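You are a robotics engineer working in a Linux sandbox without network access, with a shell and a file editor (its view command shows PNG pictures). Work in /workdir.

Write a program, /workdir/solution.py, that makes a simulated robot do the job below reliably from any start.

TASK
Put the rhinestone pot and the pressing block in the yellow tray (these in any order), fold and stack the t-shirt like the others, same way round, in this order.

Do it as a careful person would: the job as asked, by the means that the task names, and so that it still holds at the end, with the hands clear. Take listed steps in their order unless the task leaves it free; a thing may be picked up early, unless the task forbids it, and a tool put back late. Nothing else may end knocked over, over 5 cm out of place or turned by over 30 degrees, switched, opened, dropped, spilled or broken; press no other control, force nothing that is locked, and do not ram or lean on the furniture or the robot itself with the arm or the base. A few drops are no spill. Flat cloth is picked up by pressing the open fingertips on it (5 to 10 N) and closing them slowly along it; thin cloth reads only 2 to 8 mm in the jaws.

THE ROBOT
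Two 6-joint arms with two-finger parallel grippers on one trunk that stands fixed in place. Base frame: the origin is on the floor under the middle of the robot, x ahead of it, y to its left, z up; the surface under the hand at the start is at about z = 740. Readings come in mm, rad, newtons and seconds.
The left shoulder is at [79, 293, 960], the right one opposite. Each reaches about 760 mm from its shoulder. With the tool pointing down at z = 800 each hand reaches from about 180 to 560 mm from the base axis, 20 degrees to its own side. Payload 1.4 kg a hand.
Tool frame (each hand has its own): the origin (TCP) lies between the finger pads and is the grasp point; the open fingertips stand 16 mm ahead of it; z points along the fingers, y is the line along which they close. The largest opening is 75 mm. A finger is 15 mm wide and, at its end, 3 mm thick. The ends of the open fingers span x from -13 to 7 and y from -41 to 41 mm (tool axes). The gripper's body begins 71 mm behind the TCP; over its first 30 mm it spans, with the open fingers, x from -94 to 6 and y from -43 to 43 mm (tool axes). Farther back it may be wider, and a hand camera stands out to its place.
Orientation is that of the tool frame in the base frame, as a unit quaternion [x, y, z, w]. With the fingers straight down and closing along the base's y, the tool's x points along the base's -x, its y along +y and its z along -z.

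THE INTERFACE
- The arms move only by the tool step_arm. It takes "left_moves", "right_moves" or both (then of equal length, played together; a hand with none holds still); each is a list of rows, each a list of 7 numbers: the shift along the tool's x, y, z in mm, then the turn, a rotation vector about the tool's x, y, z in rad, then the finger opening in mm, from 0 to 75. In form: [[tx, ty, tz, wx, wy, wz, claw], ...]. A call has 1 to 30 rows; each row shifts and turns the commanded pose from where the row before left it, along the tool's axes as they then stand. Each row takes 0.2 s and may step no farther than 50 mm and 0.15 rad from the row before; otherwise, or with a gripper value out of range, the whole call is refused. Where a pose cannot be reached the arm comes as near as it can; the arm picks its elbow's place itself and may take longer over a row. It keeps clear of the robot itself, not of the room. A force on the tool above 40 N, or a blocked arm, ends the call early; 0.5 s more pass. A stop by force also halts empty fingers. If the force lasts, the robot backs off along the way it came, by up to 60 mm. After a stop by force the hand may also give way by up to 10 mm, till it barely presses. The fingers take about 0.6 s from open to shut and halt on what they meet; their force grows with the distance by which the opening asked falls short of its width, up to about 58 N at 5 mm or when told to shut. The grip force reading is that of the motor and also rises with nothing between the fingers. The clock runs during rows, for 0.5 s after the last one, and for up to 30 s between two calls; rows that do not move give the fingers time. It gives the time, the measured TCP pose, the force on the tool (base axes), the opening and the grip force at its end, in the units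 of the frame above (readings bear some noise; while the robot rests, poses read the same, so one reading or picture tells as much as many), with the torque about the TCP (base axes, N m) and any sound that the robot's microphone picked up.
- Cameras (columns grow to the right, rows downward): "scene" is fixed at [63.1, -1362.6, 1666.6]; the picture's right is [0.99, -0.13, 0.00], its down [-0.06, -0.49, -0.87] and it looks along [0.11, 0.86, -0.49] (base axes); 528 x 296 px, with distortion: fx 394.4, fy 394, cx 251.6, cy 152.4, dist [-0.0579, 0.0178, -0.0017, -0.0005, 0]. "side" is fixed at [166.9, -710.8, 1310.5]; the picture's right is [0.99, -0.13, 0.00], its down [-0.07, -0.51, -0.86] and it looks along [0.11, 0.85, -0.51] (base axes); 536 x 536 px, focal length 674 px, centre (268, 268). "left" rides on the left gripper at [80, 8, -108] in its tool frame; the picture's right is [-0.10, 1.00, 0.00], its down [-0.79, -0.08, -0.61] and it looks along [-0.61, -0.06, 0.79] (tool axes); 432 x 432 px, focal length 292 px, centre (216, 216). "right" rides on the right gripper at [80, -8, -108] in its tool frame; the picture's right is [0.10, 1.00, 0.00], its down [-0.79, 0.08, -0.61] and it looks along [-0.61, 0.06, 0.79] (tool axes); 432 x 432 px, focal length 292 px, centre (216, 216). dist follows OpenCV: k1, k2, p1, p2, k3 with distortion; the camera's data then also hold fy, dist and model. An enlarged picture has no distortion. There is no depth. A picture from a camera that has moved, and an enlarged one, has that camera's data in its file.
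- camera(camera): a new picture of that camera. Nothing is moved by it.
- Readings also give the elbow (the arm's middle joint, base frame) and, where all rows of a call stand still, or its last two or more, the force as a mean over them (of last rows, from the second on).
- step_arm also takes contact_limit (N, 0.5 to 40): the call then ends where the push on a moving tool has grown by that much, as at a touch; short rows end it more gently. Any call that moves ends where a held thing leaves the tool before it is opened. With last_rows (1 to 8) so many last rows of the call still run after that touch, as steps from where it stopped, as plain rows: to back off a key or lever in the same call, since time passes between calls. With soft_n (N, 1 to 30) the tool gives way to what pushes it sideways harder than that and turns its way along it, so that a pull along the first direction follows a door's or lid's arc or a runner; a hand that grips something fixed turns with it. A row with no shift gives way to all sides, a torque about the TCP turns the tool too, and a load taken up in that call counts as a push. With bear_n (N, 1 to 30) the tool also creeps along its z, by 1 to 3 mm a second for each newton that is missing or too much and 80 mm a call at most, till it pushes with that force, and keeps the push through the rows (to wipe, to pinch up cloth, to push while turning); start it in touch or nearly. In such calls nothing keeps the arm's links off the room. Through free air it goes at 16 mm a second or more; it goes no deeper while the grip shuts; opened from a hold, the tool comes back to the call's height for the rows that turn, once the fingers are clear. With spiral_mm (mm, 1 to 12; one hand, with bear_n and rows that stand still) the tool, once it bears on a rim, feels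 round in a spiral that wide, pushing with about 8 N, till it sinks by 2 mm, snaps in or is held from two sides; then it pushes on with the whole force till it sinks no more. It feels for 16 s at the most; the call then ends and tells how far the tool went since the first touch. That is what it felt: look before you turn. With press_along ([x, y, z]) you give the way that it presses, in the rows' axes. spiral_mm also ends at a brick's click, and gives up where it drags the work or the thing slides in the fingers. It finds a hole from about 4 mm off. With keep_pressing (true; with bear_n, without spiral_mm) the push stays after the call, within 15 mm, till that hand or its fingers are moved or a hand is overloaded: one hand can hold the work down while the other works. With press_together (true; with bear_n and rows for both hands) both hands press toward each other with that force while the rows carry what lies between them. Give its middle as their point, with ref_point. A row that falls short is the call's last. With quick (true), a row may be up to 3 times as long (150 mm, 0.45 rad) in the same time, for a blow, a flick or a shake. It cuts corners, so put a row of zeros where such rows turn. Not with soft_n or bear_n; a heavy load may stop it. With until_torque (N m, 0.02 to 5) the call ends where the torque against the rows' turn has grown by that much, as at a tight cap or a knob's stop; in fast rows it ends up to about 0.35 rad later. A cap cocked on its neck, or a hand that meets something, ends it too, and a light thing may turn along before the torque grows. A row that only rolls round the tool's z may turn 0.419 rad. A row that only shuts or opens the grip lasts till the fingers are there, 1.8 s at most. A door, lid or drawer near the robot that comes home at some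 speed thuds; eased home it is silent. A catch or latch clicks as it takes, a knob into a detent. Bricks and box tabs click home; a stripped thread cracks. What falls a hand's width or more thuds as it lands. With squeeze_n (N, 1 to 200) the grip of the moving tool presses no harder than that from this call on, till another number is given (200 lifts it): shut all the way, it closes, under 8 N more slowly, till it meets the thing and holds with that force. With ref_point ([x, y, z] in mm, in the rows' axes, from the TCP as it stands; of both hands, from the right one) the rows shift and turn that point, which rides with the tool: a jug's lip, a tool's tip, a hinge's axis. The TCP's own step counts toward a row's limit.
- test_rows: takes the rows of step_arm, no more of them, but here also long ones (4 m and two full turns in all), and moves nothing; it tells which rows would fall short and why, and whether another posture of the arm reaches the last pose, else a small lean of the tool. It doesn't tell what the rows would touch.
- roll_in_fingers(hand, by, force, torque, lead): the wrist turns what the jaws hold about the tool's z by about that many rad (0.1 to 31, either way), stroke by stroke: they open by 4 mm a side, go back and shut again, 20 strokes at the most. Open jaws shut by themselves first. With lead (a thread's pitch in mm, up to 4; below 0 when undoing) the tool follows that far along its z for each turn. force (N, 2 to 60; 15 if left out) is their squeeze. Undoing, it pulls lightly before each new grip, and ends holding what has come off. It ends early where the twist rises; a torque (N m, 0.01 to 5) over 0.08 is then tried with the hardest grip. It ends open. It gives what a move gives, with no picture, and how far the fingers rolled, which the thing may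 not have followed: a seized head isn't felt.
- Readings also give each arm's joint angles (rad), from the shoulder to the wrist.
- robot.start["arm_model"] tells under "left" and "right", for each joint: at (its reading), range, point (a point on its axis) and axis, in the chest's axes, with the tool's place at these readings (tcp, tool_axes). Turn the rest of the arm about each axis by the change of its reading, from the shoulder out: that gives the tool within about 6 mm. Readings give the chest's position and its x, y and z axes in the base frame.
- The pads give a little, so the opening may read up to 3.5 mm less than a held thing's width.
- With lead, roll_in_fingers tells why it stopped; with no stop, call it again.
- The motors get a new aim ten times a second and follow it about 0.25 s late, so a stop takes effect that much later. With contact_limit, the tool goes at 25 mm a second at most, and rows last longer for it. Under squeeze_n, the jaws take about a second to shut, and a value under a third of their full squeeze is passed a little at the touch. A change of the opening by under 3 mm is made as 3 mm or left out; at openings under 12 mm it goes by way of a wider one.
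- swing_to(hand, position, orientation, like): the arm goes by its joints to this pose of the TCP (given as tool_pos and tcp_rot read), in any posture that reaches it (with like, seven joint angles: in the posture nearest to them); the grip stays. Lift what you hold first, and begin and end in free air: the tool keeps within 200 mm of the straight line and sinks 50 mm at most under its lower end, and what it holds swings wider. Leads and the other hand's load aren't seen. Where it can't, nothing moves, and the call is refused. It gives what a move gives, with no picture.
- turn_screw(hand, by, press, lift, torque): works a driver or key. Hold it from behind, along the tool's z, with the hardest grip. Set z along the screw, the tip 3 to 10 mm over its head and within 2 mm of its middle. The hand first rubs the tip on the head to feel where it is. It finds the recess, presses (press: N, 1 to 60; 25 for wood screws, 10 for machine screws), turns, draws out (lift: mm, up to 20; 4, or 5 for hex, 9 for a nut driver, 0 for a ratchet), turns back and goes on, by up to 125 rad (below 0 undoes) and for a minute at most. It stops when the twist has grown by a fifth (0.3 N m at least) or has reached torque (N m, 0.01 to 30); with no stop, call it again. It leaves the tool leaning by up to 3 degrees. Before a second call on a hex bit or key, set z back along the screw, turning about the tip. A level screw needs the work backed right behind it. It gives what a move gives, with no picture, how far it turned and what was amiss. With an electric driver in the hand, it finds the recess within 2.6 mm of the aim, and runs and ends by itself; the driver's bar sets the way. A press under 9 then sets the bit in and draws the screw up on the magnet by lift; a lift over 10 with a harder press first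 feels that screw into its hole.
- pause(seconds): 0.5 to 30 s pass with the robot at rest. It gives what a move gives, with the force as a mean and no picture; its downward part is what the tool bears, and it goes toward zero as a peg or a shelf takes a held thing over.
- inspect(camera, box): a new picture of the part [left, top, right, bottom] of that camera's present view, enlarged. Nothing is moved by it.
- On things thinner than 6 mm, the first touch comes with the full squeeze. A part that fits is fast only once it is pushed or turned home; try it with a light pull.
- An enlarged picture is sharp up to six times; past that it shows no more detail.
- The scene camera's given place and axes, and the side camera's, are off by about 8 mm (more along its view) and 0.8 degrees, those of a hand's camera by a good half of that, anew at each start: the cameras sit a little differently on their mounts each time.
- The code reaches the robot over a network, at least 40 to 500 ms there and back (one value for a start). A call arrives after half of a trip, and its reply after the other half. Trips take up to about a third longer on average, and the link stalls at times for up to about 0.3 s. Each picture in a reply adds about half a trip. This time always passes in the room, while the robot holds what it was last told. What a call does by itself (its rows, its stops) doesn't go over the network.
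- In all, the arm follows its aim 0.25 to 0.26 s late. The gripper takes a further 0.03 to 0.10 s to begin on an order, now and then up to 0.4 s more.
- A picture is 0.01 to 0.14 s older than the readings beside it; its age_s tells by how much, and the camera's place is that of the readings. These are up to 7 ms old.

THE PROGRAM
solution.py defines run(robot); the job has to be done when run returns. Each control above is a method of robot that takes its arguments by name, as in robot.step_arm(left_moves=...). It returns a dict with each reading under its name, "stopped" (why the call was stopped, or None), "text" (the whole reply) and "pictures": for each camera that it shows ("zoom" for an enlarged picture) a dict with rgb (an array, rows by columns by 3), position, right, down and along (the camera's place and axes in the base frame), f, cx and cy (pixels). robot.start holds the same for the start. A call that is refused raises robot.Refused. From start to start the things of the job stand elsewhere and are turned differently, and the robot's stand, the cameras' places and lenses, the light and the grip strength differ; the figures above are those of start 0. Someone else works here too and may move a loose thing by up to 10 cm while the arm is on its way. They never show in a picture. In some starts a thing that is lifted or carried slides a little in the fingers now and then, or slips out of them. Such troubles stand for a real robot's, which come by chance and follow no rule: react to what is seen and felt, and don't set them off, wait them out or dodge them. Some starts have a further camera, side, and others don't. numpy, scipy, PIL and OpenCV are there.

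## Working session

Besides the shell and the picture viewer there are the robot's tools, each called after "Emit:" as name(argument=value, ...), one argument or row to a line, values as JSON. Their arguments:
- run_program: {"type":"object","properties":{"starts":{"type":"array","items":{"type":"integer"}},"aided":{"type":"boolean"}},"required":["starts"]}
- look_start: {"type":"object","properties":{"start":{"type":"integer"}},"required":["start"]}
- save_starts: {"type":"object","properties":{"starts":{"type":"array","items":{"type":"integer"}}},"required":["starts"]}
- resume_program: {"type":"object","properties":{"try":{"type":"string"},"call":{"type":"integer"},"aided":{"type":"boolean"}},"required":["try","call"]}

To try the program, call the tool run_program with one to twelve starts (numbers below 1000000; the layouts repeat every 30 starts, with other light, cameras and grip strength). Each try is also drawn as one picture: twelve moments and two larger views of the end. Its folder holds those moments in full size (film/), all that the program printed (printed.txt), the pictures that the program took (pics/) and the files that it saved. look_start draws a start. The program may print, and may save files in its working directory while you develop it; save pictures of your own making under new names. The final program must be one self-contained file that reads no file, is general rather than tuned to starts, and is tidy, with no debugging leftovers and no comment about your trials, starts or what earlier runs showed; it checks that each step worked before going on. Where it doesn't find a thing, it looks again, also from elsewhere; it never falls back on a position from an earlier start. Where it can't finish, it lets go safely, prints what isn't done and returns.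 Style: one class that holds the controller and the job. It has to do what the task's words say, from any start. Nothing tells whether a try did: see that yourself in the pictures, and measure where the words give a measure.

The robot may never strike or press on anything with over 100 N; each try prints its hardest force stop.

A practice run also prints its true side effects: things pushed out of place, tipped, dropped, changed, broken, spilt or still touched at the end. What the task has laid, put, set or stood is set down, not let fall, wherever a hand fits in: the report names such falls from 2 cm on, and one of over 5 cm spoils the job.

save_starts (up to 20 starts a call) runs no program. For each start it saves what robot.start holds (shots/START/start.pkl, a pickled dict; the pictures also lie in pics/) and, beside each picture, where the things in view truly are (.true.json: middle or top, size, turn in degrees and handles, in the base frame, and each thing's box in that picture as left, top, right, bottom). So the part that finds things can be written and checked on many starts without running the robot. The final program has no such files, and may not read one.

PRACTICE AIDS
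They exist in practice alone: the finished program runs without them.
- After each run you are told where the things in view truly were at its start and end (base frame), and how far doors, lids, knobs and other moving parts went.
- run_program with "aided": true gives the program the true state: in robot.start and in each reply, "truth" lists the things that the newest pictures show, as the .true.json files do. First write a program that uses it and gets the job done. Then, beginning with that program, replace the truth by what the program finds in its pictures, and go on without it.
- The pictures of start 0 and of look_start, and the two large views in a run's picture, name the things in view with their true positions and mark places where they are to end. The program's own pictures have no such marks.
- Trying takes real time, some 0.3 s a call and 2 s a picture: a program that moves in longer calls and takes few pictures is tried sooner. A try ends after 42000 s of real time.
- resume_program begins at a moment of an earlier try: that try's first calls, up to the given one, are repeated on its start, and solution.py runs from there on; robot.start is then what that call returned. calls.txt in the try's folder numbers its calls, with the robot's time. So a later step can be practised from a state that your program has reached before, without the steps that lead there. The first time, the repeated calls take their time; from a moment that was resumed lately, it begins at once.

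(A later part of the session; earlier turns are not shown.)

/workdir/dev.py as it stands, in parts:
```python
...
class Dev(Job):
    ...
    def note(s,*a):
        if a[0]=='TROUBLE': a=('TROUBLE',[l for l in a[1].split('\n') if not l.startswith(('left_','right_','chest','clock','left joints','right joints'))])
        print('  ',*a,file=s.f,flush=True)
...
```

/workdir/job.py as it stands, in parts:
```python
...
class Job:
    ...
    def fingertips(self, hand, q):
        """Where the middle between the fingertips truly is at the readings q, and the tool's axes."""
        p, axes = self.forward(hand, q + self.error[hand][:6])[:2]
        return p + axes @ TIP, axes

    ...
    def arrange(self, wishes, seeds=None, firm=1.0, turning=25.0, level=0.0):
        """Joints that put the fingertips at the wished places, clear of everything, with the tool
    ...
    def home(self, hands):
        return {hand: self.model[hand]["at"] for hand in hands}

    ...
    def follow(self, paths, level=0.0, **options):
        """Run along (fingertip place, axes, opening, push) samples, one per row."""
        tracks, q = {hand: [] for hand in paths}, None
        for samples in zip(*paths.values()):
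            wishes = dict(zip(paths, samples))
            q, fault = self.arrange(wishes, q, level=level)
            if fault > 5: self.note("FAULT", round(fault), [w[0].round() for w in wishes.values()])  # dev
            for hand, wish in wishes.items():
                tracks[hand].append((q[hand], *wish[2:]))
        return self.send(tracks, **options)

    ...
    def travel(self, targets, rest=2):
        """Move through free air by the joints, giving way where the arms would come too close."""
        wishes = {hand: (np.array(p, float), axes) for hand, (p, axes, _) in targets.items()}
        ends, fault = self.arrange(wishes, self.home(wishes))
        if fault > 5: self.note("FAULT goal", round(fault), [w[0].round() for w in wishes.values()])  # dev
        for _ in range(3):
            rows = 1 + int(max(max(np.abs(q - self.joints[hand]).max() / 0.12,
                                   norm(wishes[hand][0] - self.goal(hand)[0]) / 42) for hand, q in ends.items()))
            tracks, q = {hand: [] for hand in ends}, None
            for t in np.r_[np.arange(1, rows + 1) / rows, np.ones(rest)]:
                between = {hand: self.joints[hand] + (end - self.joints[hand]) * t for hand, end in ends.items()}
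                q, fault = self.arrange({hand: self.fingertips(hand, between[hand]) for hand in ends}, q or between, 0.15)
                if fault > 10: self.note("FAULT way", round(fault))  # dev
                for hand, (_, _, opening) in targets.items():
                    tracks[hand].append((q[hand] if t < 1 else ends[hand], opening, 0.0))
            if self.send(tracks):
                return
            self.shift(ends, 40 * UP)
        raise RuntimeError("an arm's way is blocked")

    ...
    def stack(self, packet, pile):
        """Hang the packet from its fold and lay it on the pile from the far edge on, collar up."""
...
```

```bash
cd /workdir && sed -n 800,1130p job.py; cat dev.py t.py
```

```text
        """Views of the shirt from hem to collar."""
        views = self.peek("left", placed([130, 0], self.shirt)) + self.peek("right", placed([350, 0], self.shirt))
        self.mosaic(views, placed([220, 0], self.shirt))  # dev
        return views

    def turn_over(self, side, spots, drag=0.0):
        """Pinch the shirt's edge at spots (along, across) and lay it over the crease, drawing the
        shirt toward that side by drag on the way."""
        out = heading(self.shirt[2] + side * np.pi / 2)
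        places = {hand: placed([u, side * v], self.shirt) for hand, (u, v) in spots.items()}
        self.park(*HANDS)
        caught = self.pinch({hand: (place, out[:2], tool(self.shirt[2], rad(np.interp(place[0], [520, 630], [0, 25]))))
                             for hand, place in places.items()}, 40.0)
        hands = sorted(spots, key=lambda hand: spots[hand][0])
        start = {hand: self.goal(hand)[1] for hand in hands}
        held = {hand: local(caught[hand], self.shirt) * [1, side] for hand in hands}
        self.note("held", {h: p.round() for h, p in held.items()})  # dev
        self.shirt[:2] += np.mean([self.pose(hand)[0][:2] - caught[hand] for hand in hands], 0)

        def point(hand, across, height):
            return np.r_[placed([held[hand][0] + 5, side * across], self.shirt), TABLE + 4 + height]

        def arc(hand, angle):
            line = np.interp(held[hand][0], [0, 430], CREASE[side] + [0, 0.09 * max(0, drag)])
            radius = held[hand][1] - line
            return point(hand, line + radius * np.cos(angle), (0.75 * radius + 13) * np.sin(angle) + 9 * angle / np.pi)

        first = rad(30)
        if drag > 20:
            self.line({hand: (point(hand, 0.64 * v, 0.6 * v), start[hand], None) for hand, (_, v) in held.items()})
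            self.shirt[:2] += drag * out[:2]
            self.line({hand: (point(hand, 0.784 * v, 0.6 * v), start[hand], None) for hand, (_, v) in held.items()},
                      step=20, rest=1)
            first = rad(80)
        self.line({hand: (arc(hand, first), start[hand], None) for hand in hands}, rows=2)
        end = {hand: rot(heading(self.shirt[2]) * side * rad(30 * (SIDE[hand] != side))) @ start[hand] for hand in hands}
        self.follow({hand: [(arc(hand, first + (np.pi - first) * t), blend(start[hand], end[hand], min(1, 1.3 * t)), 0.0, 0.0)
                            for t in np.r_[np.linspace(0.1, 1, 10), 1]] for hand in hands})
        self.jaws(hands, 30.0)
        self.line({hand: (self.goal(hand)[0] + 9 * UP - 12 * out, start[hand], None) for hand in hands}, step=10)
        self.shift(hands, -28 * out, step=10)
        self.shift(hands, 45 * UP, back=45, step=25)
        self.park(*hands)

    def fold_side(self, side, drag=0.0):
        """Fold one side in, and again what still sticks out; returns the cloth's outline."""
        own, nearest = HANDS[side < 0], max(35, 262 - self.shirt[0])
        self.turn_over(side, {own: (325, 222), OTHER[own]: (nearest, 135)}, drag)
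        for tries_left in range(3, -1, -1):
            edge = self.rim(self.scan(), TABLE + 4, TABLE + 9)
            if side > 0:
                self.shirt = align(edge, SHIRT, self.shirt, 70)
            points = local(edge, self.shirt) * [1, side]
            points = points[(np.abs(points - [220, 0]) < [240, 275]).all(1)]
            spots = {}
            for hand, part in ((own, points[:, 0] > 235), (OTHER[own], points[:, 0] < 120)):
                if part.sum() > 30 and np.percentile(points[part, 1], 95) > CREASE[side].max() + 42:
                    u, v = points[part][points[part, 1] >= np.percentile(points[part, 1], 90)].mean(0)
                    spots[hand] = np.clip(u, nearest, 340), v - 28
            if not spots:
                self.note("left" if side > 0 else "right", (side * border(edge, self.shirt, 1, side, side * CREASE[side].mean(), (0, 430))).round(), self.shirt.round(2).tolist())  # dev
                return edge
            self.note("REFOLD", spots)  # dev
            beyond = max(placed([u, side * (v + 52)], self.shirt)[1] for u, v in spots.values()) - self.tray_edge()
            if tries_left and beyond > 0:
                self.draw([260, -105], [0, -beyond - 30], TABLE + 2)
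            elif tries_left:
                self.turn_over(side, spots)
        raise RuntimeError("a side of the t-shirt would not stay folded")

    def rub(self, way, yaws, z):
        """Press the right hand's open fingers on cloth at height z, and take it along a way over the table."""
        self.park("left")
        self.travel({"right": (np.r_[way[0], z + 77], tool(yaws[0]), 75.0)}, rest=0)
        self.line({"right": (np.r_[way[0], z + 17], None, None)}, step=20, rest=1)
        self.line({"right": (np.r_[way[0], z], None, None)}, rows=4, rest=1, push=(0, 4))
        self.follow({"right": [(np.r_[p, z], tool(yaw), 75.0, 4.0) for p, yaw in zip(way, yaws)]})
        self.shift(["right"], 70 * UP, step=15)

    def draw(self, spot, by, z=TABLE + 6):
        """Draw the shirt over the table by a spot on it; the spot and the way are in the shirt's frame."""
        self.rub([placed(spot + np.multiply(by, t), self.shirt) for t in np.linspace(0, 1, 8)], [self.shirt[2]] * 8, z)
        self.shirt[:2] = placed(np.multiply(by, 0.87), self.shirt)

    def fold_sides(self):
        """Fold both sides in and leave the hem where both hands get at it; returns half its width."""
        self.shirt = align(self.rim(self.scan(), TABLE + 3, TABLE + 3), SHIRT, self.shirt)
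        middle = min(-12, self.tray_edge() - 125)
        self.fold_side(1, middle - self.shirt[1])
        if self.shirt[1] < middle - 45:
            self.draw([220, 35], [0, middle - self.shirt[1]])
            self.shirt = align(self.rim(self.scan(), TABLE + 4, TABLE + 9), SHIRT, self.shirt, 70)
        edge = self.fold_side(-1)
        for _ in range(3):
            self.shirt, length, sides = fit_folded(edge, self.shirt, 440)
            self.note("strip", self.shirt.round(2), round(length), sides.round().tolist())  # dev
            if length < 380 or np.abs(sides).max() > 125:
                raise RuntimeError("the t-shirt's sides are not folded straight")
            if self.shirt[0] > 236:
                return np.abs(sides[:, 0]).mean()
            self.draw([335, 0], [262 - self.shirt[0], 0])
            edge = self.rim(self.scan(), TABLE + 4, TABLE + 9)
        raise RuntimeError("the t-shirt's hem is too near to be pinched")

    def carry(self, pose, along, half, z, lean=(30, 30), pitch=0.0, **options):
        """Move both hands, half a span to each side of a point of the line pose."""
        nod = rot(-heading(pose[2] + np.pi / 2) * rad(pitch))
        done = self.line({hand: (np.r_[placed([along, side * half], pose), z], nod @ tool(pose[2] - side * np.pi / 2, rad(tilt)), None)
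                          for (hand, side), tilt in zip(SIDE.items(), lean)}, **options)
        if not (done and all(self.holds(hand) for hand in HANDS)):
            raise RuntimeError("the cloth slipped out of the fingers")

    def pinch_edge(self, pose, half, bite, opening, force):
        """Pinch both corners of the edge whose middle is at pose, with the cloth ahead of it;
        returns how far along and across that pose each hand has taken it."""
        self.park(*HANDS)
        facing = wrap(pose[2], np.pi)
        sign = round(np.cos(pose[2] - facing))
        caught = self.pinch({hand: (placed([bite, sign * side * half], pose), -heading(pose[2])[:2],
                                    tool(facing - side * np.pi / 2, rad(30))) for hand, side in SIDE.items()},
                            opening, force)
        return np.array([(local(caught[hand], pose)[0], local(self.pose(hand)[0], pose)[1]) for hand in HANDS]).T

    def unroll(self, way):
        """Let go of an edge, and stroke out the roll that the pinch has left in it."""
        self.jaws(HANDS, 30.0)
        self.shift(HANDS, 4 * UP + 30 * way, step=10)
        self.shift(HANDS, 15 * UP + 25 * way, back=45, step=20)
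        self.shift(HANDS, 50 * UP)
        self.park(*HANDS)

    def halve(self, half):
        """Lay the hem over the collar, with the shirt drawn nearer on the way."""
        bite, half = np.abs(self.pinch_edge(self.shirt, max(54, half - 28), 33, 41.0, 5.0)).mean(1) + [0, 3]
        self.carry(self.shirt, bite + 10, half, TABLE + 74)
        self.shirt[:2] += heading(self.shirt[2])[:2] * (145 - self.shirt[0])
        self.carry(self.shirt, bite + 80, half, TABLE + 174, step=20, rest=1)
        line = np.r_[placed([0, 5], self.shirt), self.shirt[2]]
        self.carry(line, 250, half, TABLE + 169)
        self.carry(line, 350, half, TABLE + 109)
        self.carry(line, 443 - bite, half, TABLE + 26, step=25, rest=1)
        self.unroll(heading(self.shirt[2]))
        return np.r_[placed([225, 0], self.shirt), self.shirt[2]]

    def find_packet(self, pose):
        """The halved shirt whose fold's middle is about at pose: that pose, and half the fold's width."""
        for hand in ("right", "left"):
            views = self.peek(hand, placed([110, 0], pose))
            self.mosaic(views, placed([110, 0], pose), TABLE + 10, 200, 'pack')  # dev
            with suppress(RuntimeError):
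                edge = self.rim(views, TABLE + 4, TABLE + 14)
                packet, length, sides = fit_folded(edge, pose, 220)
                self.note("packet", packet[:2].round(), np.degrees(packet[2]).round(), round(length), sides.round().tolist())  # dev
                if abs(length - 225) < 45:
                    return packet, np.abs(sides[:, 0]).mean()
        raise RuntimeError("the t-shirt is not folded in half")

    def spin(self, packet, angle):
        """Turn the packet on the table under the open fingers, and leave it next to the tray."""
        start = placed([105, 0], packet)
        turn = wrap(angle - packet[2] + np.pi / 2) - np.pi / 2
        turn = turn - 2 * np.pi * (turn > np.pi / 2)
        turn += np.sign(turn) * rad(12)
        end = np.array([435.0, min(35, self.tray_edge() - 118)])
        wide = np.array([440.0, min(0, self.tray_edge() - 155)]) if abs(turn) > 1 else end
        shares = np.linspace(0, 1, 30)
        way = np.array([np.interp(shares, [0, 0.2, 0.8, 1], axis) for axis in np.array([start, wide, wide, end]).T]).T
        self.rub(way, rad(32) + turn * (shares - 0.5), TABLE + 8)
        return np.r_[end - 105 * heading(angle)[:2], angle]

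    def shove(self, pile, goal):
        """Slide the pile to a pose on its left or right: far with open fingers, or a little with shut ones."""
        turn = goal[2] - pile[2]
        along, across = local(goal, pile + [0, 0, turn / 2])
        side, count = np.sign(across), int(abs(across) / 8) + 1
        poses = [pile]
        for _ in range(count):
            step = placed([along / count, across / count], poses[-1] + [0, 0, turn / count / 2])
            poses.append(np.r_[step, poses[-1][2] + turn / count])
        opening, limit = (75.0, 45) if abs(across) > 130 else (2.0, 78)
        offset = np.clip((82 ** 2 * turn - side * 95 * along) / across, -limit, limit)

        def at(pose, gap, height):
            place = placed([offset, -side * (103 + gap)], pose)
            return np.r_[place, TABLE + height], tool(min(pose[2] - side * np.pi / 2, self.yaw_limit(place)), rad(-2)), opening

        self.note("shove", pile[:2].round(), np.degrees(pile[2]).round(), goal[:2].round(), np.degrees(goal[2]).round(), round(offset))  # dev
        self.park("left")
        self.travel({"right": at(pile, 32, 130)}, rest=0)
        self.line({"right": at(pile, 32, 7)}, step=20, rest=1, level=300)
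        self.line({"right": at(pile, 0, 7)}, step=10, level=300)
        self.follow({"right": [(*at(pose, 0, 7), 0.0) for pose in [*poses[1:], poses[-1], poses[-1]]]}, level=300)
        self.shot("pushed", goal, 220)  # dev
        reached = min(poses, key=lambda pose: norm(at(pose, 0, 7)[0] - self.goal("right")[0]))
        self.line({"right": at(reached, 32, 14)}, step=12, level=300)
        self.line({"right": at(reached, 38, 140)}, level=300)
        return reached

    def yaw_limit(self, place):
        """How far to the left the right hand can turn over a place."""
        return bearing(place - self.model["right"]["points"][0, :2]) + self.model["right"]["limits"][5, 1] - 0.05

    def fetch_pile(self, pile, y):
        """Slide the pile to that y, ending nearly square to the robot and within both hands' reach."""
        for _ in range(5):
            way = y - pile[1]
            if way < 25:
                return pile
            angle = pile[2] + np.clip(0.15 - pile[2], -way / 650, way / 650)
            x = np.clip(410, *(pile[0] - way * np.tan((pile[2] + angle) / 2 + rad([12, -12]))))
            pile = self.find_pile("pile", [self.shove(pile, np.array([x, y, angle])), pile], 110)[0]
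        raise RuntimeError("the pile would not slide")

    def pinch_fold(self, packet):
        """Pinch both corners of the packet's fold, and both anew and deeper where one has not all its layers."""
        for deeper in (0, 8, 15):
            packet, half = self.find_packet(packet)
            bites, sides = self.pinch_edge(packet, half - 24 - deeper / 2, 44 + deeper, 60.0 + deeper, 5.6 + deeper / 12)
            if self.V.get("thin") and not deeper: self.now["left_width"] = 2.0  # dev
            if min(self.now[hand + "_width"] for hand in HANDS) > 3.1 or deeper == 15:
                return packet, bites, sides
            self.note("THIN")  # dev
            self.unroll(-heading(packet[2]))

    def stack(self, packet, pile):
        """Hang the packet from its fold and lay it on the pile from the far edge on, collar up."""
        packet, bites, sides = self.pinch_fold(packet)
        self.shot("grip", packet, 260)  # dev
        half = np.abs(sides).mean() + 4
        skew = rad(3) + (bites[1] - bites[0]) / (2 * half)
        self.note("bites", bites.round(), sides.round(), "skew", np.degrees(skew).round(1))  # dev
        here = np.r_[placed([bites.mean() / 2, sides.mean()], packet), packet[2] + np.pi]
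        line = np.r_[placed([0, 86 * skew - sides.mean()], pile), pile[2] + skew]
        for along, height in ((-30, 58), (-90, 148), (-110, 260)):
            self.carry(here, along, half, PILE_TOP + height)
        self.shot("hang", placed([-110, 0], here), 200, 930)  # dev
        for along, across, height, lean, pitch in LAYING:
            self.carry(np.r_[placed([0, across], line), line[2]], along, half, PILE_TOP + height, lean, pitch, step=20, rest=1)
            self.shot("lay", pile, 230, 860)  # dev
        self.unroll(-heading(line[2]))

    def return_pile(self, name, pile, home):
        """Slide the pile back to where it stood; returns its pose and its outline."""
        spots = [pile, home]
        for tries_left in range(4, -1, -1):
            seen, edge = self.find_pile(name, spots, 130)
            if tries_left < 4 or name == "pile" or norm(seen[:2] - pile[:2]) > 45:
                pile = seen
            self.note("pile at", pile[:2].round(), np.degrees(pile[2]).round(), "home", home[:2].round(), np.degrees(home[2]).round())  # dev
            way = local(pile, home)[1]
            if way < 22 or not tries_left:
                break
            goal = home
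            if way > 150:
                angle = min(home[2], self.yaw_limit(placed([0, 160], home)) - np.pi / 2)
                if home[2] - angle > rad(6):
                    goal = np.r_[placed([0, 50 + 90 * (home[2] - angle)], np.r_[home[:2], (home[2] + angle) / 2]), angle]
            spots = [self.shove(pile, goal), pile]
        if norm(pile[:2] - home[:2]) > 48 or abs(pile[2] - home[2]) > rad(28):
            raise RuntimeError("the pile is not back in its place")
        return pile, edge

    def fold_and_stack(self):
        spots = [placed(spot, self.shirt) for spot in ((200, -390), (200, -550), (380, -450))]
        self.mark("stowed", spots=spots)  # dev
        half = self.fold_sides()
        self.mark("strip", spots=spots, half=half)  # dev
        packet = self.find_packet(self.halve(half))[0]
        self.mark("halved", packet=packet, spots=spots)  # dev
        home = self.find_pile("pile", spots, 170)[0]
        for _ in range(3):
            packet = self.find_packet(self.spin(packet, np.pi))[0]
            if abs(wrap(packet[2] - np.pi)) < rad(18):
                break
        else:
            raise RuntimeError("the t-shirt would not turn round")
        name, pile = "pile", home
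        try:
            pile = self.fetch_pile(home, placed([110, 0], packet)[1] - 240)
            self.mark("ready", packet=packet, pile=pile, place=home)  # dev
            self.stack(packet, pile)
            name = "stack"
        finally:
            self.release()
            pile, edge = self.return_pile(name, pile, home)
        beyond = (np.abs(local(edge, pile)) - [115, 95]).max(1)
        self.note("beyond", np.percentile(beyond[beyond < 100], [50, 90, 97]).round())  # dev
        if np.percentile(beyond[beyond < 100], 97) > 25:
            raise RuntimeError("the t-shirt hangs over the edge of the pile")

    # ---- the job

    def release(self):
        """Lower whatever is still held, let it go and move the hands out of the way."""
        shut = [hand for hand in HANDS if self.width[hand] < 1]
        if shut:
            drop = max(0.0, min(self.pose(hand)[0][2] for hand in shut) - PILE_TOP - 25)
            self.shift(shut, -drop * UP, step=20)
            self.jaws(shut, 60.0)
        self.park(*sorted(HANDS, key=lambda hand: self.goal(hand)[0][0]))

    def work(self):
        steps = [(self.survey, "finding the t-shirt"), (self.fill_tray, "putting the pot and the block in the tray"),
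                 (self.fold_and_stack, "folding and stacking the t-shirt")]
        try:
            while steps:
                steps[0][0]()
                steps.pop(0)
        except (RuntimeError, self.robot.Refused) as trouble:
            print(f"Not done: {'; '.join(text for _, text in steps)} ({trouble}).")
        with suppress(RuntimeError, self.robot.Refused):
            self.release()


def run(robot):
    Job(robot).work()


import time,pickle,os,re,inspect,traceback
START=int(re.search(r'start(\d+)',os.getcwd()).group(1)) if 'start' in os.getcwd() else 0
def ypr(R):
    z=R[:,2]; return np.degrees([np.arctan2(-R[0,1],R[1,1]),np.arctan2(z[0],-z[2]),np.arctan2(z[1],-z[2])]).round().astype(int)
class Dev(Job):
    shots=True
    def setup(s,robot):
        s.t0=time.time(); s.f=open('log.txt','w'); s.n=0; s.truth=robot.start.get('truth',[]); s.robot=robot; s.count=0
    def __init__(s,robot):
        s.setup(robot); s.cams=robot.start['pictures']; super().__init__(robot)
    def note(s,*a):
        if a[0]=='TROUBLE': a=('TROUBLE',[l for l in a[1].split('\n') if not l.startswith(('left_','right_','chest','clock','left joints','right joints'))])
        print('  ',*a,file=s.f,flush=True)
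    def caller(s):
        return ([f.function for f in inspect.stack(0)[2:9] if f.function not in('follow','line','travel','send','run','<module>','shift','jaws','scan','<dictcomp>')]+[''])[0]
    def send(s,tracks,**k):
        goal={h:s.fingertips(h,t[-1][0]) for h,t in tracks.items()}
        ok=super().send(tracks,**k)
        for h in tracks:
            p,R=s.pose(h); F=np.array(s.now.get(h+'_mean force',s.now[h+'_ft_force']))
            print(f"[{time.time()-s.t0:.0f}s c{s.now['clock']}] {s.caller()} {h[0]} p{p.round(0)} err{(p-goal[h][0]).round(0)} ypr{ypr(R)} F{F.round(1)} w{s.now[h+'_width']} g{s.now[h+'_finger_force']}".replace('. ',' ').replace('.]',']'),file=s.f,flush=True)
        return ok
    def look(s,hand):
        r=s.robot.camera(camera=hand); s.truth=r.get('truth',s.truth); s.n+=1
        v=s.view(hand,r['pictures'][hand])
        pickle.dump(dict(v,rgb=r['pictures'][hand]['rgb'],truth=s.truth,hidden=s.hidden.get(hand)),open(f'v{s.n:02d}_{hand}.pkl','wb'))
        return v
    dropped=False
    def line(s,t,**k):
        if s.V.get('slip') and not s.dropped and k=={'rows':2} and inspect.stack(0)[1].function=='turn_over':
            s.dropped=True; s.note('TEST: letting the sleeve go'); s.jaws(['left'],40.,rest=2); s.shift(['left'],20*UP); s.jaws(['left'],0.,rest=2)
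        return super().line(t,**k)
    def mark(s,tag,**k):
        s.note('MARK',tag,'clock',s.now['clock'])
        pickle.dump(dict({n:v for n,v in s.__dict__.items() if n in ('model','error','hidden','shirt','seen','blocks','joints','aim','drag','width','cams','corner')},**k),open(f'{tag}.pkl','wb'))
    def logtruth(s):
        for t in s.truth:
            if t['name']=='teal t-shirt': s.note('TRUTH',t['centre'],'neck',t.get('neck'),'top',t['top_z'],'open',t['lies_open'])
        P=[(t['centre'][:2],t['yaw']+90) for t in s.truth if t['name'].startswith('folded')]
        if P: s.note('TRUTH pile',P)
    def where(s,T):
        S=[t for t in T if t['name']=='teal t-shirt']; P=sorted([t for t in T+s.truth if t['name'].startswith('folded')],key=lambda t:-t['centre'][2])
        if S and P:
            pose=np.r_[P[0]['centre'][:2],rad(P[0]['yaw']+90)]; f=lambda p:'%d,%d,%d'%(*local(p,pose),p[2]-782)
            s.note('WHERE hands',*[f(s.pose(h)[0]) for h in HANDS],'neck',f(S[0]['neck']),'hem',*map(f,S[0]['own_corners'][:2]),'slv',*map(f,S[0]['own_corners'][2:]))
    def shot(s,tag,at,r=330,z=780):
        if not s.shots: return
        c='side' if 'side' in s.cams else 'scene'; pic=s.cams[c]
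        q=(np.r_[at[:2],z]-pic['position'])@np.array([pic['right'],pic['down'],pic['along']]).T
        u=np.array([pic['cx'],pic['cy']])+pic['f']*q[:2]/q[2]; k=pic['f']*r/q[2]; H,W=pic['rgb'].shape[:2]
        try: rep=s.robot.inspect(camera=c,box=[int(max(0,u[0]-k)),int(max(0,u[1]-k)),int(min(W,u[0]+k)),int(min(H,u[1]+k))])
        except Exception as e: return
        if tag in('hang','lay'): s.where(rep.get('truth',[]))
        s.n+=1; cv2.imwrite(f's{s.n:02d}_{tag}.png',rep['pictures']['zoom']['rgb'][...,::-1])
    def mosaic(s,views,spot,z=748,r=280,tag='scan'):
        if not views: return
        X,Y=np.meshgrid(spot[0]+np.arange(r,-r,-1.),spot[1]+np.arange(r,-r,-1.),indexing='ij'); tot=0;cnt=1e-9
        for v in views:
            px=np.nan_to_num(project(v,np.stack([X,Y,X*0+z],-1)),nan=-9).astype(np.float32)
            w=cv2.distanceTransform(np.pad(~s.hidden[v['hand']],1).astype(np.uint8),cv2.DIST_L2,3)[1:-1,1:-1]**4
            w=cv2.remap(w,px,None,cv2.INTER_LINEAR)[...,None]; tot=tot+w*cv2.remap(v['rgb'],px,None,cv2.INTER_CUBIC); cnt=cnt+w
        im=(tot/cnt).clip(0,255).astype(np.uint8)
        for k in range(-250,251,50):
            for j in range(-250,251,50): cv2.circle(im,(r+k,r+j),1,(255,0,0),-1)
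        s.n+=1; s.count+=1; cv2.imwrite(f"t{s.n:02d}_{tag}.png",im[...,::-1]); s.logtruth()
def resumed(robot,folder,tag):
    d=Dev.__new__(Dev); d.setup(robot)
    d.__dict__.update(pickle.load(open(f'/workdir/runs/{folder}/{tag}.pkl','rb')))
    d.now=robot.pause(seconds=0.5)
    for h in HANDS: d.width[h]=min(75.,d.now[h+'_width']); d.anchor(h)
    return d
def pop():
    import fcntl
    with open('/workdir/queue.txt','r+') as f:
        fcntl.flock(f,fcntl.LOCK_EX); L=f.read().strip().split('\n'); f.seek(0); f.truncate(); f.write('\n'.join(L[1:])+'\n')
    return eval('dict('+L[0]+')')
STARTS=[166,170,148,78,180,171,187,192,198,179,173,183]
def run(robot):
    k=STARTS.index(START)
    Dev.V=dict(thin=k in (4,8,10))
    d=Dev(robot); d.note(Dev.V)
    try: d.work()
    except Exception: d.note(traceback.format_exc()); print('CRASH')
```

```bash
cd /workdir && cp job.py old/job_029.py && grep -v '# dev$' job.py > solution.py && python - <<'E'
import ast,sys
src=open('solution.py').read()
t=ast.parse(src)
# unused locals
for f in ast.walk(t):
    if isinstance(f,ast.FunctionDef):
        st={};ld=set()
        for n in ast.walk(f):
            if isinstance(n,ast.Name):
                (ld.add(n.id) if isinstance(n.ctx,ast.Load) else st.setdefault(n.id,n.lineno))
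        for a in f.args.args: st.setdefault(a.arg,f.lineno)
        for k,v in st.items():
            if k not in ld and k not in('_','self'): print('unused',f.name,k,v)
names={n.id for n in ast.walk(t) if isinstance(n,ast.Name) and isinstance(n.ctx,ast.Load)}|{n.attr for n in ast.walk(t) if isinstance(n,ast.Attribute)}
for n in ast.walk(t):
    if isinstance(n,ast.FunctionDef) and n.name not in names: print('unused fn',n.name)
for n in t.body:
    if isinstance(n,ast.Assign):
        for x in n.targets:
            if x.id not in names: print('unused const',x.id)
cls=[n for n in t.body if isinstance(n,ast.ClassDef)][0]
meth={n.name for n in cls.body if isinstance(n,ast.FunctionDef)}
stored={n.attr for n in ast.walk(cls) if isinstance(n,ast.Attribute) and isinstance(n.ctx,ast.Store)}
used={n.attr for n in ast.walk(cls) if isinstance(n,ast.Attribute) and isinstance(n.value,ast.Name) and n.value.id=='self'}
print('undefined',used-meth-stored)
print(max(map(len,src.split('\n'))),len(src.split('\n')))
E
grep -n 'dev\b\|note(\|shot(\|mosaic\|mark(' solution.py
```

```text
unused follow fault 355
unused travel fault 384
unused fn run
unused fn __init__
undefined set()
135 1084
```

```bash
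cd /workdir && python - <<'E'
s=open('job.py').read()
s=s.replace("""            q, fault = self.arrange(wishes, q, level=level)
            if fault > 5: self.note("FAULT", round(fault), [w[0].round() for w in wishes.values()])  # dev
""","""            q = self.arrange(wishes, q, level=level)[0]
""")
s=s.replace("""        ends, fault = self.arrange(wishes, self.home(wishes))
        if fault > 5: self.note("FAULT goal", round(fault), [w[0].round() for w in wishes.values()])  # dev
""","""        ends = self.arrange(wishes, self.home(wishes))[0]
""")
s=s.replace("""                q, fault = self.arrange({hand: self.fingertips(hand, between[hand]) for hand in ends}, q or between, 0.15)
                if fault > 10: self.note("FAULT way", round(fault))  # dev
""","""                q = self.arrange({hand: self.fingertips(hand, between[hand]) for hand in ends}, q or between, 0.15)[0]
""")
open('job.py','w').write(s)
d=open('dev.py').read()
d=d.replace("    def send(s,tracks,**k):","""    def arrange(s,w,*a,**k):
        q,f=super().arrange(w,*a,**k)
        c=inspect.stack(0)[1].function
        if c=='follow' and f>5 or c=='travel' and f>10: s.note('FAULT',c,round(f),[x[0].round() for x in w.values()])
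        return q,f
    def send(s,tracks,**k):""")
open('dev.py','w').write(d)
E
cat > mk.sh <<'E'
grep -v '# dev$' job.py > solution.py
E
sh mk.sh; python -c "import solution"; awk 'length>125{print FILENAME": "FNR": "length}' solution.py; cat ev.py | head -60; ls runs/029_start166 | head -80
```

```text
solution.py: 272: 130
solution.py: 598: 126
solution.py: 669: 129
solution.py: 823: 126
solution.py: 891: 135
solution.py: 966: 127
solution.py: 1012: 127
import pickle,glob,sys,numpy as np
from job import *
np.set_printoptions(suppress=True,linewidth=200)
run=int(sys.argv[1])
def L(d): return [pickle.load(open(f,'rb'))['truth'] for f in sorted(glob.glob(d+'/v*.pkl'))]
for d in sorted(glob.glob(f'runs/{run:03d}_*'),key=lambda d:int(d.split('start')[1].split('_')[0])):
    Ts=L(d); out=d.split('start')[1]; last=None; offs=[]
    for T in Ts:
        P=sorted([t for t in T if t['name'].startswith('folded')],key=lambda t:-t['centre'][2]); S=[t for t in T if t['name']=='teal t-shirt']
        if len(P)==2:
            pose=np.r_[P[0]['centre'][:2],rad(P[0]['yaw']+90)]; o=tuple(local(P[1]['centre'],pose).round().astype(int).tolist())
            if not offs or offs[-1]!=o: offs.append(o)
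            if S and S[0]['centre'][2]>770 and (last is None or '-l' in sys.argv): last=(S[0],pose)
    if last:
        s,pose=last; f=lambda p:' '.join(f"{a:.0f}" for a in [*local(p,pose),p[2]-782])
        out+=f" ctr({f(s['centre'])}) neck({f(s['neck'])}) top{s['top_z']-782:.0f} op{s['lies_open']} C "+'|'.join(f(c) for c in s['corners'])+' hem '+'|'.join(f(c) for c in s['own_corners'][:2])
    print(out,offs if '-o' in sys.argv else '')
calls.txt
film
film.png
halved.pkl
log.txt
pics
printed.txt
ready.pkl
s19_take.png
s21_put.png
s27_take.png
s29_put.png
s49_pushed.png
s54_grip.png
s55_hang.png
s56_lay.png
s57_lay.png
s58_lay.png
s59_lay.png
s60_lay.png
s61_lay.png
s64_pushed.png
solution.py
stowed.pkl
strip.pkl
t36_scan.png
t39_scan.png
t42_scan.png
t44_pack.png
t46_pile.png
t48_pack.png
t51_pile.png
t53_pack.png
t63_stack.png
t66_stack.png
v01_left.pkl
v02_right.pkl
v03_left.pkl
v04_left.pkl
v05_left.pkl
v06_left.pkl
v07_right.pkl
v08_right.pkl
v09_right.pkl
v10_right.pkl
v11_left.pkl
v12_left.pkl
v13_left.pkl
v14_left.pkl
v15_left.pkl
v16_left.pkl
v17_left.pkl
v18_left.pkl
v20_left.pkl
v22_left.pkl
v23_left.pkl
v24_left.pkl
v25_left.pkl
v26_left.pkl
v28_left.pkl
v30_left.pkl
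v31_left.pkl
v32_left.pkl
v33_left.pkl
v34_left.pkl
v35_right.pkl
v37_left.pkl
v38_right.pkl
v40_left.pkl
v41_right.pkl
v43_right.pkl
v45_right.pkl
v47_right.pkl
v50_right.pkl
v52_right.pkl
v62_right.pkl
v65_right.pkl
```

Emit:
run_program(
  starts=[200,201,202,203,204,205,206,207,208,209,210,211],
)

```text
start 200: the program ran to its end; ended at 512 s after 220 calls; force stops 0; side effects: none; picture: runs/030_start200/film.png
truly, at the start (base frame, mm): rhinestone pot middle [283.0, 136.0, 756.0], turned 86.0 degrees; yellow tray top [487.0, 168.0, 744.0], turned -90.0 degrees; pressing block middle [257.0, 46.0, 753.0], turned -79.0 degrees; teal t-shirt middle [443.0, -170.0, 742.0], its own corners (two of the hem, then the upper outer ends) [[212.0, -337.0, 742.0], [212.0, -4.0, 742.0], [558.0, 82.0, 743.0], [558.0, -422.0, 743.0]], the middle of its top edge [646.0, -170.0, 742.0], 100% lying open; yellow tray middle [487.0, 168.0, 752.0], turned -90.0 degrees
truly, at the end (base frame, mm): rhinestone pot middle [533.0, 171.0, 760.0], turned 56.0 degrees; yellow tray top [487.0, 168.0, 744.0], turned -90.0 degrees; pressing block middle [463.0, 168.0, 757.0], turned 0.0 degrees; teal t-shirt middle [371.0, -543.0, 796.0], its own corners (two of the hem, then the upper outer ends) [[429.0, -448.0, 788.0], [465.0, -545.0, 791.0], [391.0, -471.0, 796.0], [446.0, -568.0, 794.0]], the middle of its top edge [471.0, -500.0, 784.0], 26% lying open; folded teal t-shirt middle [386.0, -538.0, 771.0], turned -62.0 degrees; folded teal t-shirt middle [395.0, -538.0, 750.0], turned -63.0 degrees; yellow tray middle [487.0, 168.0, 752.0], turned -90.0 degrees

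start 201: the program ran to its end; ended at 477 s after 221 calls; force stops 1, the hardest at 40 N; side effects: none; picture: runs/030_start201/film.png
truly, at the start (base frame, mm): rhinestone pot middle [279.0, 60.0, 756.0], turned 24.0 degrees; yellow tray top [487.0, 168.0, 744.0], turned -90.0 degrees; pressing block middle [267.0, 159.0, 753.0], turned 69.0 degrees; teal t-shirt middle [443.0, -170.0, 742.0], its own corners (two of the hem, then the upper outer ends) [[212.0, -337.0, 742.0], [212.0, -4.0, 742.0], [558.0, 82.0, 743.0], [558.0, -422.0, 743.0]], the middle of its top edge [646.0, -170.0, 742.0], 100% lying open; yellow tray middle [487.0, 168.0, 752.0], turned -90.0 degrees
truly, at the end (base frame, mm): rhinestone pot middle [534.0, 171.0, 760.0], turned 83.0 degrees; yellow tray top [487.0, 168.0, 744.0], turned -90.0 degrees; pressing block middle [450.0, 166.0, 757.0], turned -1.0 degrees; teal t-shirt middle [481.0, -527.0, 796.0], its own corners (two of the hem, then the upper outer ends) [[566.0, -500.0, 788.0], [570.0, -584.0, 788.0], [548.0, -481.0, 799.0], [534.0, -585.0, 801.0]], the middle of its top edge [597.0, -540.0, 783.0], 27% lying open; folded teal t-shirt middle [495.0, -531.0, 771.0], turned -94.0 degrees; folded teal t-shirt middle [505.0, -535.0, 750.0], turned -94.0 degrees; yellow tray middle [487.0, 168.0, 752.0], turned -90.0 degrees

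start 202: the program ran to its end; ended at 444 s after 216 calls; force stops 0; side effects: none; picture: runs/030_start202/film.png
truly, at the start (base frame, mm): rhinestone pot middle [318.0, 342.0, 756.0], turned 67.0 degrees; yellow tray top [487.0, 268.0, 744.0], turned -90.0 degrees; pressing block middle [260.0, 194.0, 753.0], turned -168.0 degrees; teal t-shirt middle [443.0, -70.0, 742.0], its own corners (two of the hem, then the upper outer ends) [[212.0, -237.0, 742.0], [212.0, 96.0, 742.0], [558.0, 182.0, 743.0], [558.0, -322.0, 743.0]], the middle of its top edge [646.0, -70.0, 742.0], 100% lying open; yellow tray middle [487.0, 268.0, 752.0], turned -90.0 degrees
truly, at the end (base frame, mm): rhinestone pot middle [526.0, 270.0, 760.0], turned 67.0 degrees; yellow tray top [487.0, 268.0, 744.0], turned -90.0 degrees; pressing block middle [464.0, 268.0, 757.0], turned 180.0 degrees; teal t-shirt middle [369.0, -470.0, 795.0], its own corners (two of the hem, then the upper outer ends) [[453.0, -427.0, 788.0], [469.0, -542.0, 796.0], [417.0, -401.0, 799.0], [422.0, -518.0, 794.0]], the middle of its top edge [478.0, -441.0, 783.0], 27% lying open; folded teal t-shirt middle [374.0, -468.0, 771.0], turned -84.0 degrees; folded teal t-shirt middle [387.0, -462.0, 750.0], turned -84.0 degrees; yellow tray middle [487.0, 268.0, 752.0], turned -90.0 degrees

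start 203: the program ran to its end; ended at 433 s after 205 calls; force stops 0; side effects: none; picture: runs/030_start203/film.png
truly, at the start (base frame, mm): rhinestone pot middle [377.0, 261.0, 756.0], turned -121.0 degrees; yellow tray top [537.0, 218.0, 744.0], turned -90.0 degrees; pressing block middle [386.0, 129.0, 753.0], turned 166.0 degrees; teal t-shirt middle [493.0, -120.0, 742.0], its own corners (two of the hem, then the upper outer ends) [[262.0, -287.0, 742.0], [262.0, 46.0, 742.0], [608.0, 132.0, 743.0], [608.0, -372.0, 743.0]], the middle of its top edge [696.0, -120.0, 742.0], 100% lying open; yellow tray middle [537.0, 218.0, 752.0], turned -90.0 degrees
truly, at the end (base frame, mm): rhinestone pot middle [589.0, 223.0, 760.0], turned -120.0 degrees; yellow tray top [537.0, 218.0, 744.0], turned -90.0 degrees; pressing block middle [510.0, 218.0, 757.0], turned -180.0 degrees; teal t-shirt middle [416.0, -484.0, 796.0], its own corners (two of the hem, then the upper outer ends) [[499.0, -451.0, 797.0], [518.0, -519.0, 787.0], [442.0, -415.0, 801.0], [466.0, -545.0, 796.0]], the middle of its top edge [528.0, -469.0, 783.0], 25% lying open; folded teal t-shirt middle [427.0, -481.0, 771.0], turned -85.0 degrees; folded teal t-shirt middle [440.0, -477.0, 750.0], turned -85.0 degrees; yellow tray middle [537.0, 218.0, 752.0], turned -90.0 degrees

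start 204: the program ran to its end; ended at 445 s after 212 calls; force stops 0; side effects: none; picture: runs/030_start204/film.png
truly, at the start (base frame, mm): rhinestone pot middle [265.0, 355.0, 756.0], turned -109.0 degrees; yellow tray top [487.0, 318.0, 744.0], turned -90.0 degrees; pressing block middle [302.0, 239.0, 753.0], turned -78.0 degrees; teal t-shirt middle [443.0, -20.0, 742.0], its own corners (two of the hem, then the upper outer ends) [[212.0, -187.0, 742.0], [212.0, 146.0, 742.0], [558.0, 232.0, 743.0], [558.0, -272.0, 743.0]], the middle of its top edge [646.0, -20.0, 742.0], 100% lying open; yellow tray middle [487.0, 318.0, 752.0], turned -90.0 degrees
truly, at the end (base frame, mm): rhinestone pot middle [528.0, 322.0, 760.0], turned -170.0 degrees; yellow tray top [487.0, 318.0, 744.0], turned -90.0 degrees; pressing block middle [460.0, 321.0, 757.0], turned 1.0 degrees; teal t-shirt middle [471.0, -403.0, 795.0], its own corners (two of the hem, then the upper outer ends) [[565.0, -401.0, 786.0], [531.0, -488.0, 791.0], [551.0, -368.0, 795.0], [499.0, -475.0, 794.0]], the middle of its top edge [578.0, -441.0, 783.0], 26% lying open; folded teal t-shirt middle [486.0, -407.0, 771.0], turned -106.0 degrees; yellow tray middle [487.0, 318.0, 752.0], turned -90.0 degrees; folded teal t-shirt middle [495.0, -413.0, 750.0], turned -107.0 degrees

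start 205: the program ran to its end; ended at 500 s after 203 calls; force stops 0; side effects: none; picture: runs/030_start205/film.png
truly, at the start (base frame, mm): rhinestone pot middle [448.0, 155.0, 756.0], turned 12.0 degrees; yellow tray top [587.0, 168.0, 744.0], turned -90.0 degrees; pressing block middle [350.0, 262.0, 753.0], turned -175.0 degrees; teal t-shirt middle [543.0, -170.0, 742.0], its own corners (two of the hem, then the upper outer ends) [[312.0, -337.0, 742.0], [312.0, -4.0, 742.0], [658.0, 82.0, 743.0], [658.0, -422.0, 743.0]], the middle of its top edge [746.0, -170.0, 742.0], 100% lying open; yellow tray middle [587.0, 168.0, 752.0], turned -90.0 degrees
truly, at the end (base frame, mm): rhinestone pot middle [633.0, 168.0, 760.0], turned 10.0 degrees; yellow tray top [587.0, 168.0, 744.0], turned -90.0 degrees; pressing block middle [562.0, 171.0, 757.0], turned -179.0 degrees; teal t-shirt middle [452.0, -511.0, 794.0], its own corners (two of the hem, then the upper outer ends) [[536.0, -471.0, 788.0], [541.0, -577.0, 787.0], [529.0, -492.0, 799.0], [502.0, -557.0, 796.0]], the middle of its top edge [565.0, -510.0, 783.0], 28% lying open; folded teal t-shirt middle [458.0, -515.0, 771.0], turned -93.0 degrees; folded teal t-shirt middle [469.0, -517.0, 750.0], turned -93.0 degrees; yellow tray middle [587.0, 168.0, 752.0], turned -90.0 degrees

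start 206: the program ran to its end; ended at 500 s after 198 calls; force stops 0; side effects: none; picture: runs/030_start206/film.png
truly, at the start (base frame, mm): rhinestone pot middle [394.0, 427.0, 756.0], turned 132.0 degrees; yellow tray top [537.0, 318.0, 744.0], turned -90.0 degrees; pressing block middle [300.0, 198.0, 753.0], turned -113.0 degrees; teal t-shirt middle [493.0, -20.0, 742.0], its own corners (two of the hem, then the upper outer ends) [[262.0, -187.0, 742.0], [262.0, 146.0, 742.0], [608.0, 232.0, 743.0], [608.0, -272.0, 743.0]], the middle of its top edge [696.0, -20.0, 742.0], 100% lying open; yellow tray middle [537.0, 318.0, 752.0], turned -90.0 degrees
truly, at the end (base frame, mm): rhinestone pot middle [586.0, 322.0, 760.0], turned 132.0 degrees; yellow tray top [537.0, 318.0, 744.0], turned -90.0 degrees; pressing block middle [505.0, 320.0, 757.0], turned 178.0 degrees; teal t-shirt middle [390.0, -421.0, 795.0], its own corners (two of the hem, then the upper outer ends) [[474.0, -357.0, 792.0], [491.0, -460.0, 793.0], [434.0, -379.0, 805.0], [442.0, -437.0, 790.0]], the middle of its top edge [501.0, -397.0, 783.0], 28% lying open; folded teal t-shirt middle [405.0, -422.0, 771.0], turned -82.0 degrees; folded teal t-shirt middle [418.0, -415.0, 750.0], turned -83.0 degrees; yellow tray middle [537.0, 318.0, 752.0], turned -90.0 degrees

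start 207: the program ran to its end; ended at 463 s after 214 calls; force stops 0; side effects: none; picture: runs/030_start207/film.png
truly, at the start (base frame, mm): rhinestone pot middle [320.0, 306.0, 756.0], turned -45.0 degrees; yellow tray top [487.0, 268.0, 744.0], turned -90.0 degrees; pressing block middle [276.0, 212.0, 753.0], turned -130.0 degrees; teal t-shirt middle [443.0, -70.0, 742.0], its own corners (two of the hem, then the upper outer ends) [[212.0, -237.0, 742.0], [212.0, 96.0, 742.0], [558.0, 182.0, 743.0], [558.0, -322.0, 743.0]], the middle of its top edge [646.0, -70.0, 742.0], 100% lying open; yellow tray middle [487.0, 268.0, 752.0], turned -90.0 degrees
truly, at the end (base frame, mm): rhinestone pot middle [538.0, 273.0, 760.0], turned -45.0 degrees; yellow tray top [487.0, 268.0, 744.0], turned -90.0 degrees; pressing block middle [451.0, 268.0, 757.0], turned 179.0 degrees; teal t-shirt middle [458.0, -452.0, 796.0], its own corners (two of the hem, then the upper outer ends) [[543.0, -430.0, 785.0], [540.0, -498.0, 792.0], [499.0, -394.0, 802.0], [500.0, -520.0, 795.0]], the middle of its top edge [575.0, -475.0, 783.0], 26% lying open; folded teal t-shirt middle [468.0, -455.0, 771.0], turned -95.0 degrees; folded teal t-shirt middle [480.0, -461.0, 750.0], turned -97.0 degrees; yellow tray middle [487.0, 268.0, 752.0], turned -90.0 degrees

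start 208: the program ran to its end; ended at 490 s after 202 calls; force stops 0; side effects: none; picture: runs/030_start208/film.png
truly, at the start (base frame, mm): rhinestone pot middle [365.0, 118.0, 756.0], turned 109.0 degrees; yellow tray top [537.0, 168.0, 744.0], turned -90.0 degrees; pressing block middle [445.0, 55.0, 753.0], turned -81.0 degrees; teal t-shirt middle [493.0, -170.0, 742.0], its own corners (two of the hem, then the upper outer ends) [[262.0, -337.0, 742.0], [262.0, -4.0, 742.0], [608.0, 82.0, 743.0], [608.0, -422.0, 743.0]], the middle of its top edge [696.0, -170.0, 742.0], 100% lying open; yellow tray middle [537.0, 168.0, 752.0], turned -90.0 degrees
truly, at the end (base frame, mm): rhinestone pot middle [585.0, 165.0, 760.0], turned 109.0 degrees; yellow tray top [537.0, 168.0, 744.0], turned -90.0 degrees; pressing block middle [509.0, 165.0, 757.0], turned 0.0 degrees; teal t-shirt middle [419.0, -511.0, 795.0], its own corners (two of the hem, then the upper outer ends) [[491.0, -471.0, 789.0], [502.0, -559.0, 785.0], [495.0, -482.0, 793.0], [475.0, -549.0, 792.0]], the middle of its top edge [539.0, -534.0, 780.0], 30% lying open; folded teal t-shirt middle [423.0, -513.0, 771.0], turned -92.0 degrees; folded teal t-shirt middle [434.0, -514.0, 750.0], turned -92.0 degrees; yellow tray middle [537.0, 168.0, 752.0], turned -90.0 degrees

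start 209: the program ran to its end; ended at 369 s after 185 calls; force stops 0; side effects: none; picture: runs/030_start209/film.png
truly, at the start (base frame, mm): rhinestone pot middle [546.0, 283.0, 756.0], turned -20.0 degrees; yellow tray top [587.0, 168.0, 744.0], turned -90.0 degrees; pressing block middle [375.0, 134.0, 753.0], turned -12.0 degrees; teal t-shirt middle [543.0, -170.0, 742.0], its own corners (two of the hem, then the upper outer ends) [[312.0, -337.0, 742.0], [312.0, -4.0, 742.0], [658.0, 82.0, 743.0], [658.0, -422.0, 743.0]], the middle of its top edge [746.0, -170.0, 742.0], 100% lying open; yellow tray middle [587.0, 168.0, 752.0], turned -90.0 degrees
truly, at the end (base frame, mm): rhinestone pot middle [577.0, 250.0, 757.0], turned -10.0 degrees; yellow tray top [588.0, 171.0, 748.0], turned -92.0 degrees; pressing block middle [375.0, 134.0, 753.0], turned -12.0 degrees; teal t-shirt middle [492.0, 35.0, 748.0], its own corners (two of the hem, then the upper outer ends) [[401.0, -154.0, 754.0], [278.0, 68.0, 711.0], [432.0, 185.0, 742.0], [660.0, -67.0, 743.0]], the middle of its top edge [670.0, 106.0, 746.0], 62% lying open; folded teal t-shirt middle [448.0, -546.0, 771.0], turned -88.0 degrees; folded teal t-shirt middle [459.0, -553.0, 750.0], turned -90.0 degrees; yellow tray middle [588.0, 172.0, 756.0], turned -92.0 degrees
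Not done: putting the pot and the block in the tray; folding and stacking the t-shirt (they would not go in).

start 210: the program ran to its end; ended at 522 s after 246 calls; force stops 0; side effects: none; picture: runs/030_start210/film.png
truly, at the start (base frame, mm): rhinestone pot middle [247.0, 198.0, 756.0], turned -102.0 degrees; yellow tray top [487.0, 168.0, 744.0], turned -90.0 degrees; pressing block middle [283.0, 103.0, 753.0], turned 147.0 degrees; teal t-shirt middle [443.0, -170.0, 742.0], its own corners (two of the hem, then the upper outer ends) [[212.0, -337.0, 742.0], [212.0, -4.0, 742.0], [558.0, 82.0, 743.0], [558.0, -422.0, 743.0]], the middle of its top edge [646.0, -170.0, 742.0], 100% lying open; yellow tray middle [487.0, 168.0, 752.0], turned -90.0 degrees
truly, at the end (base frame, mm): rhinestone pot middle [536.0, 171.0, 760.0], turned -42.0 degrees; yellow tray top [487.0, 168.0, 744.0], turned -90.0 degrees; pressing block middle [459.0, 168.0, 757.0], turned 179.0 degrees; teal t-shirt middle [414.0, -583.0, 796.0], its own corners (two of the hem, then the upper outer ends) [[471.0, -510.0, 786.0], [519.0, -590.0, 786.0], [434.0, -508.0, 796.0], [478.0, -597.0, 794.0]], the middle of its top edge [512.0, -512.0, 783.0], 28% lying open; folded teal t-shirt middle [422.0, -577.0, 771.0], turned -52.0 degrees; folded teal t-shirt middle [429.0, -573.0, 750.0], turned -53.0 degrees; yellow tray middle [487.0, 168.0, 752.0], turned -90.0 degrees

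start 211: the program ran to its end; ended at 476 s after 213 calls; force stops 0; side effects: none; picture: runs/030_start211/film.png
truly, at the start (base frame, mm): rhinestone pot middle [299.0, 292.0, 756.0], turned 113.0 degrees; yellow tray top [482.0, 294.0, 744.0], turned 62.0 degrees; pressing block middle [327.0, 201.0, 753.0], turned -105.0 degrees; teal t-shirt middle [493.0, -70.0, 742.0], its own corners (two of the hem, then the upper outer ends) [[262.0, -237.0, 742.0], [262.0, 96.0, 742.0], [608.0, 182.0, 743.0], [608.0, -322.0, 743.0]], the middle of its top edge [696.0, -70.0, 742.0], 100% lying open; yellow tray middle [482.0, 294.0, 752.0], turned 62.0 degrees
truly, at the end (base frame, mm): rhinestone pot middle [524.0, 280.0, 760.0], turned 119.0 degrees; yellow tray top [482.0, 294.0, 744.0], turned 62.0 degrees; pressing block middle [455.0, 313.0, 757.0], turned -27.0 degrees; teal t-shirt middle [465.0, -444.0, 795.0], its own corners (two of the hem, then the upper outer ends) [[559.0, -434.0, 788.0], [542.0, -515.0, 788.0], [540.0, -430.0, 799.0], [487.0, -477.0, 790.0]], the middle of its top edge [570.0, -483.0, 783.0], 28% lying open; folded teal t-shirt middle [471.0, -447.0, 771.0], turned -108.0 degrees; folded teal t-shirt middle [479.0, -452.0, 750.0], turned -107.0 degrees; yellow tray middle [482.0, 294.0, 752.0], turned 62.0 degrees
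```

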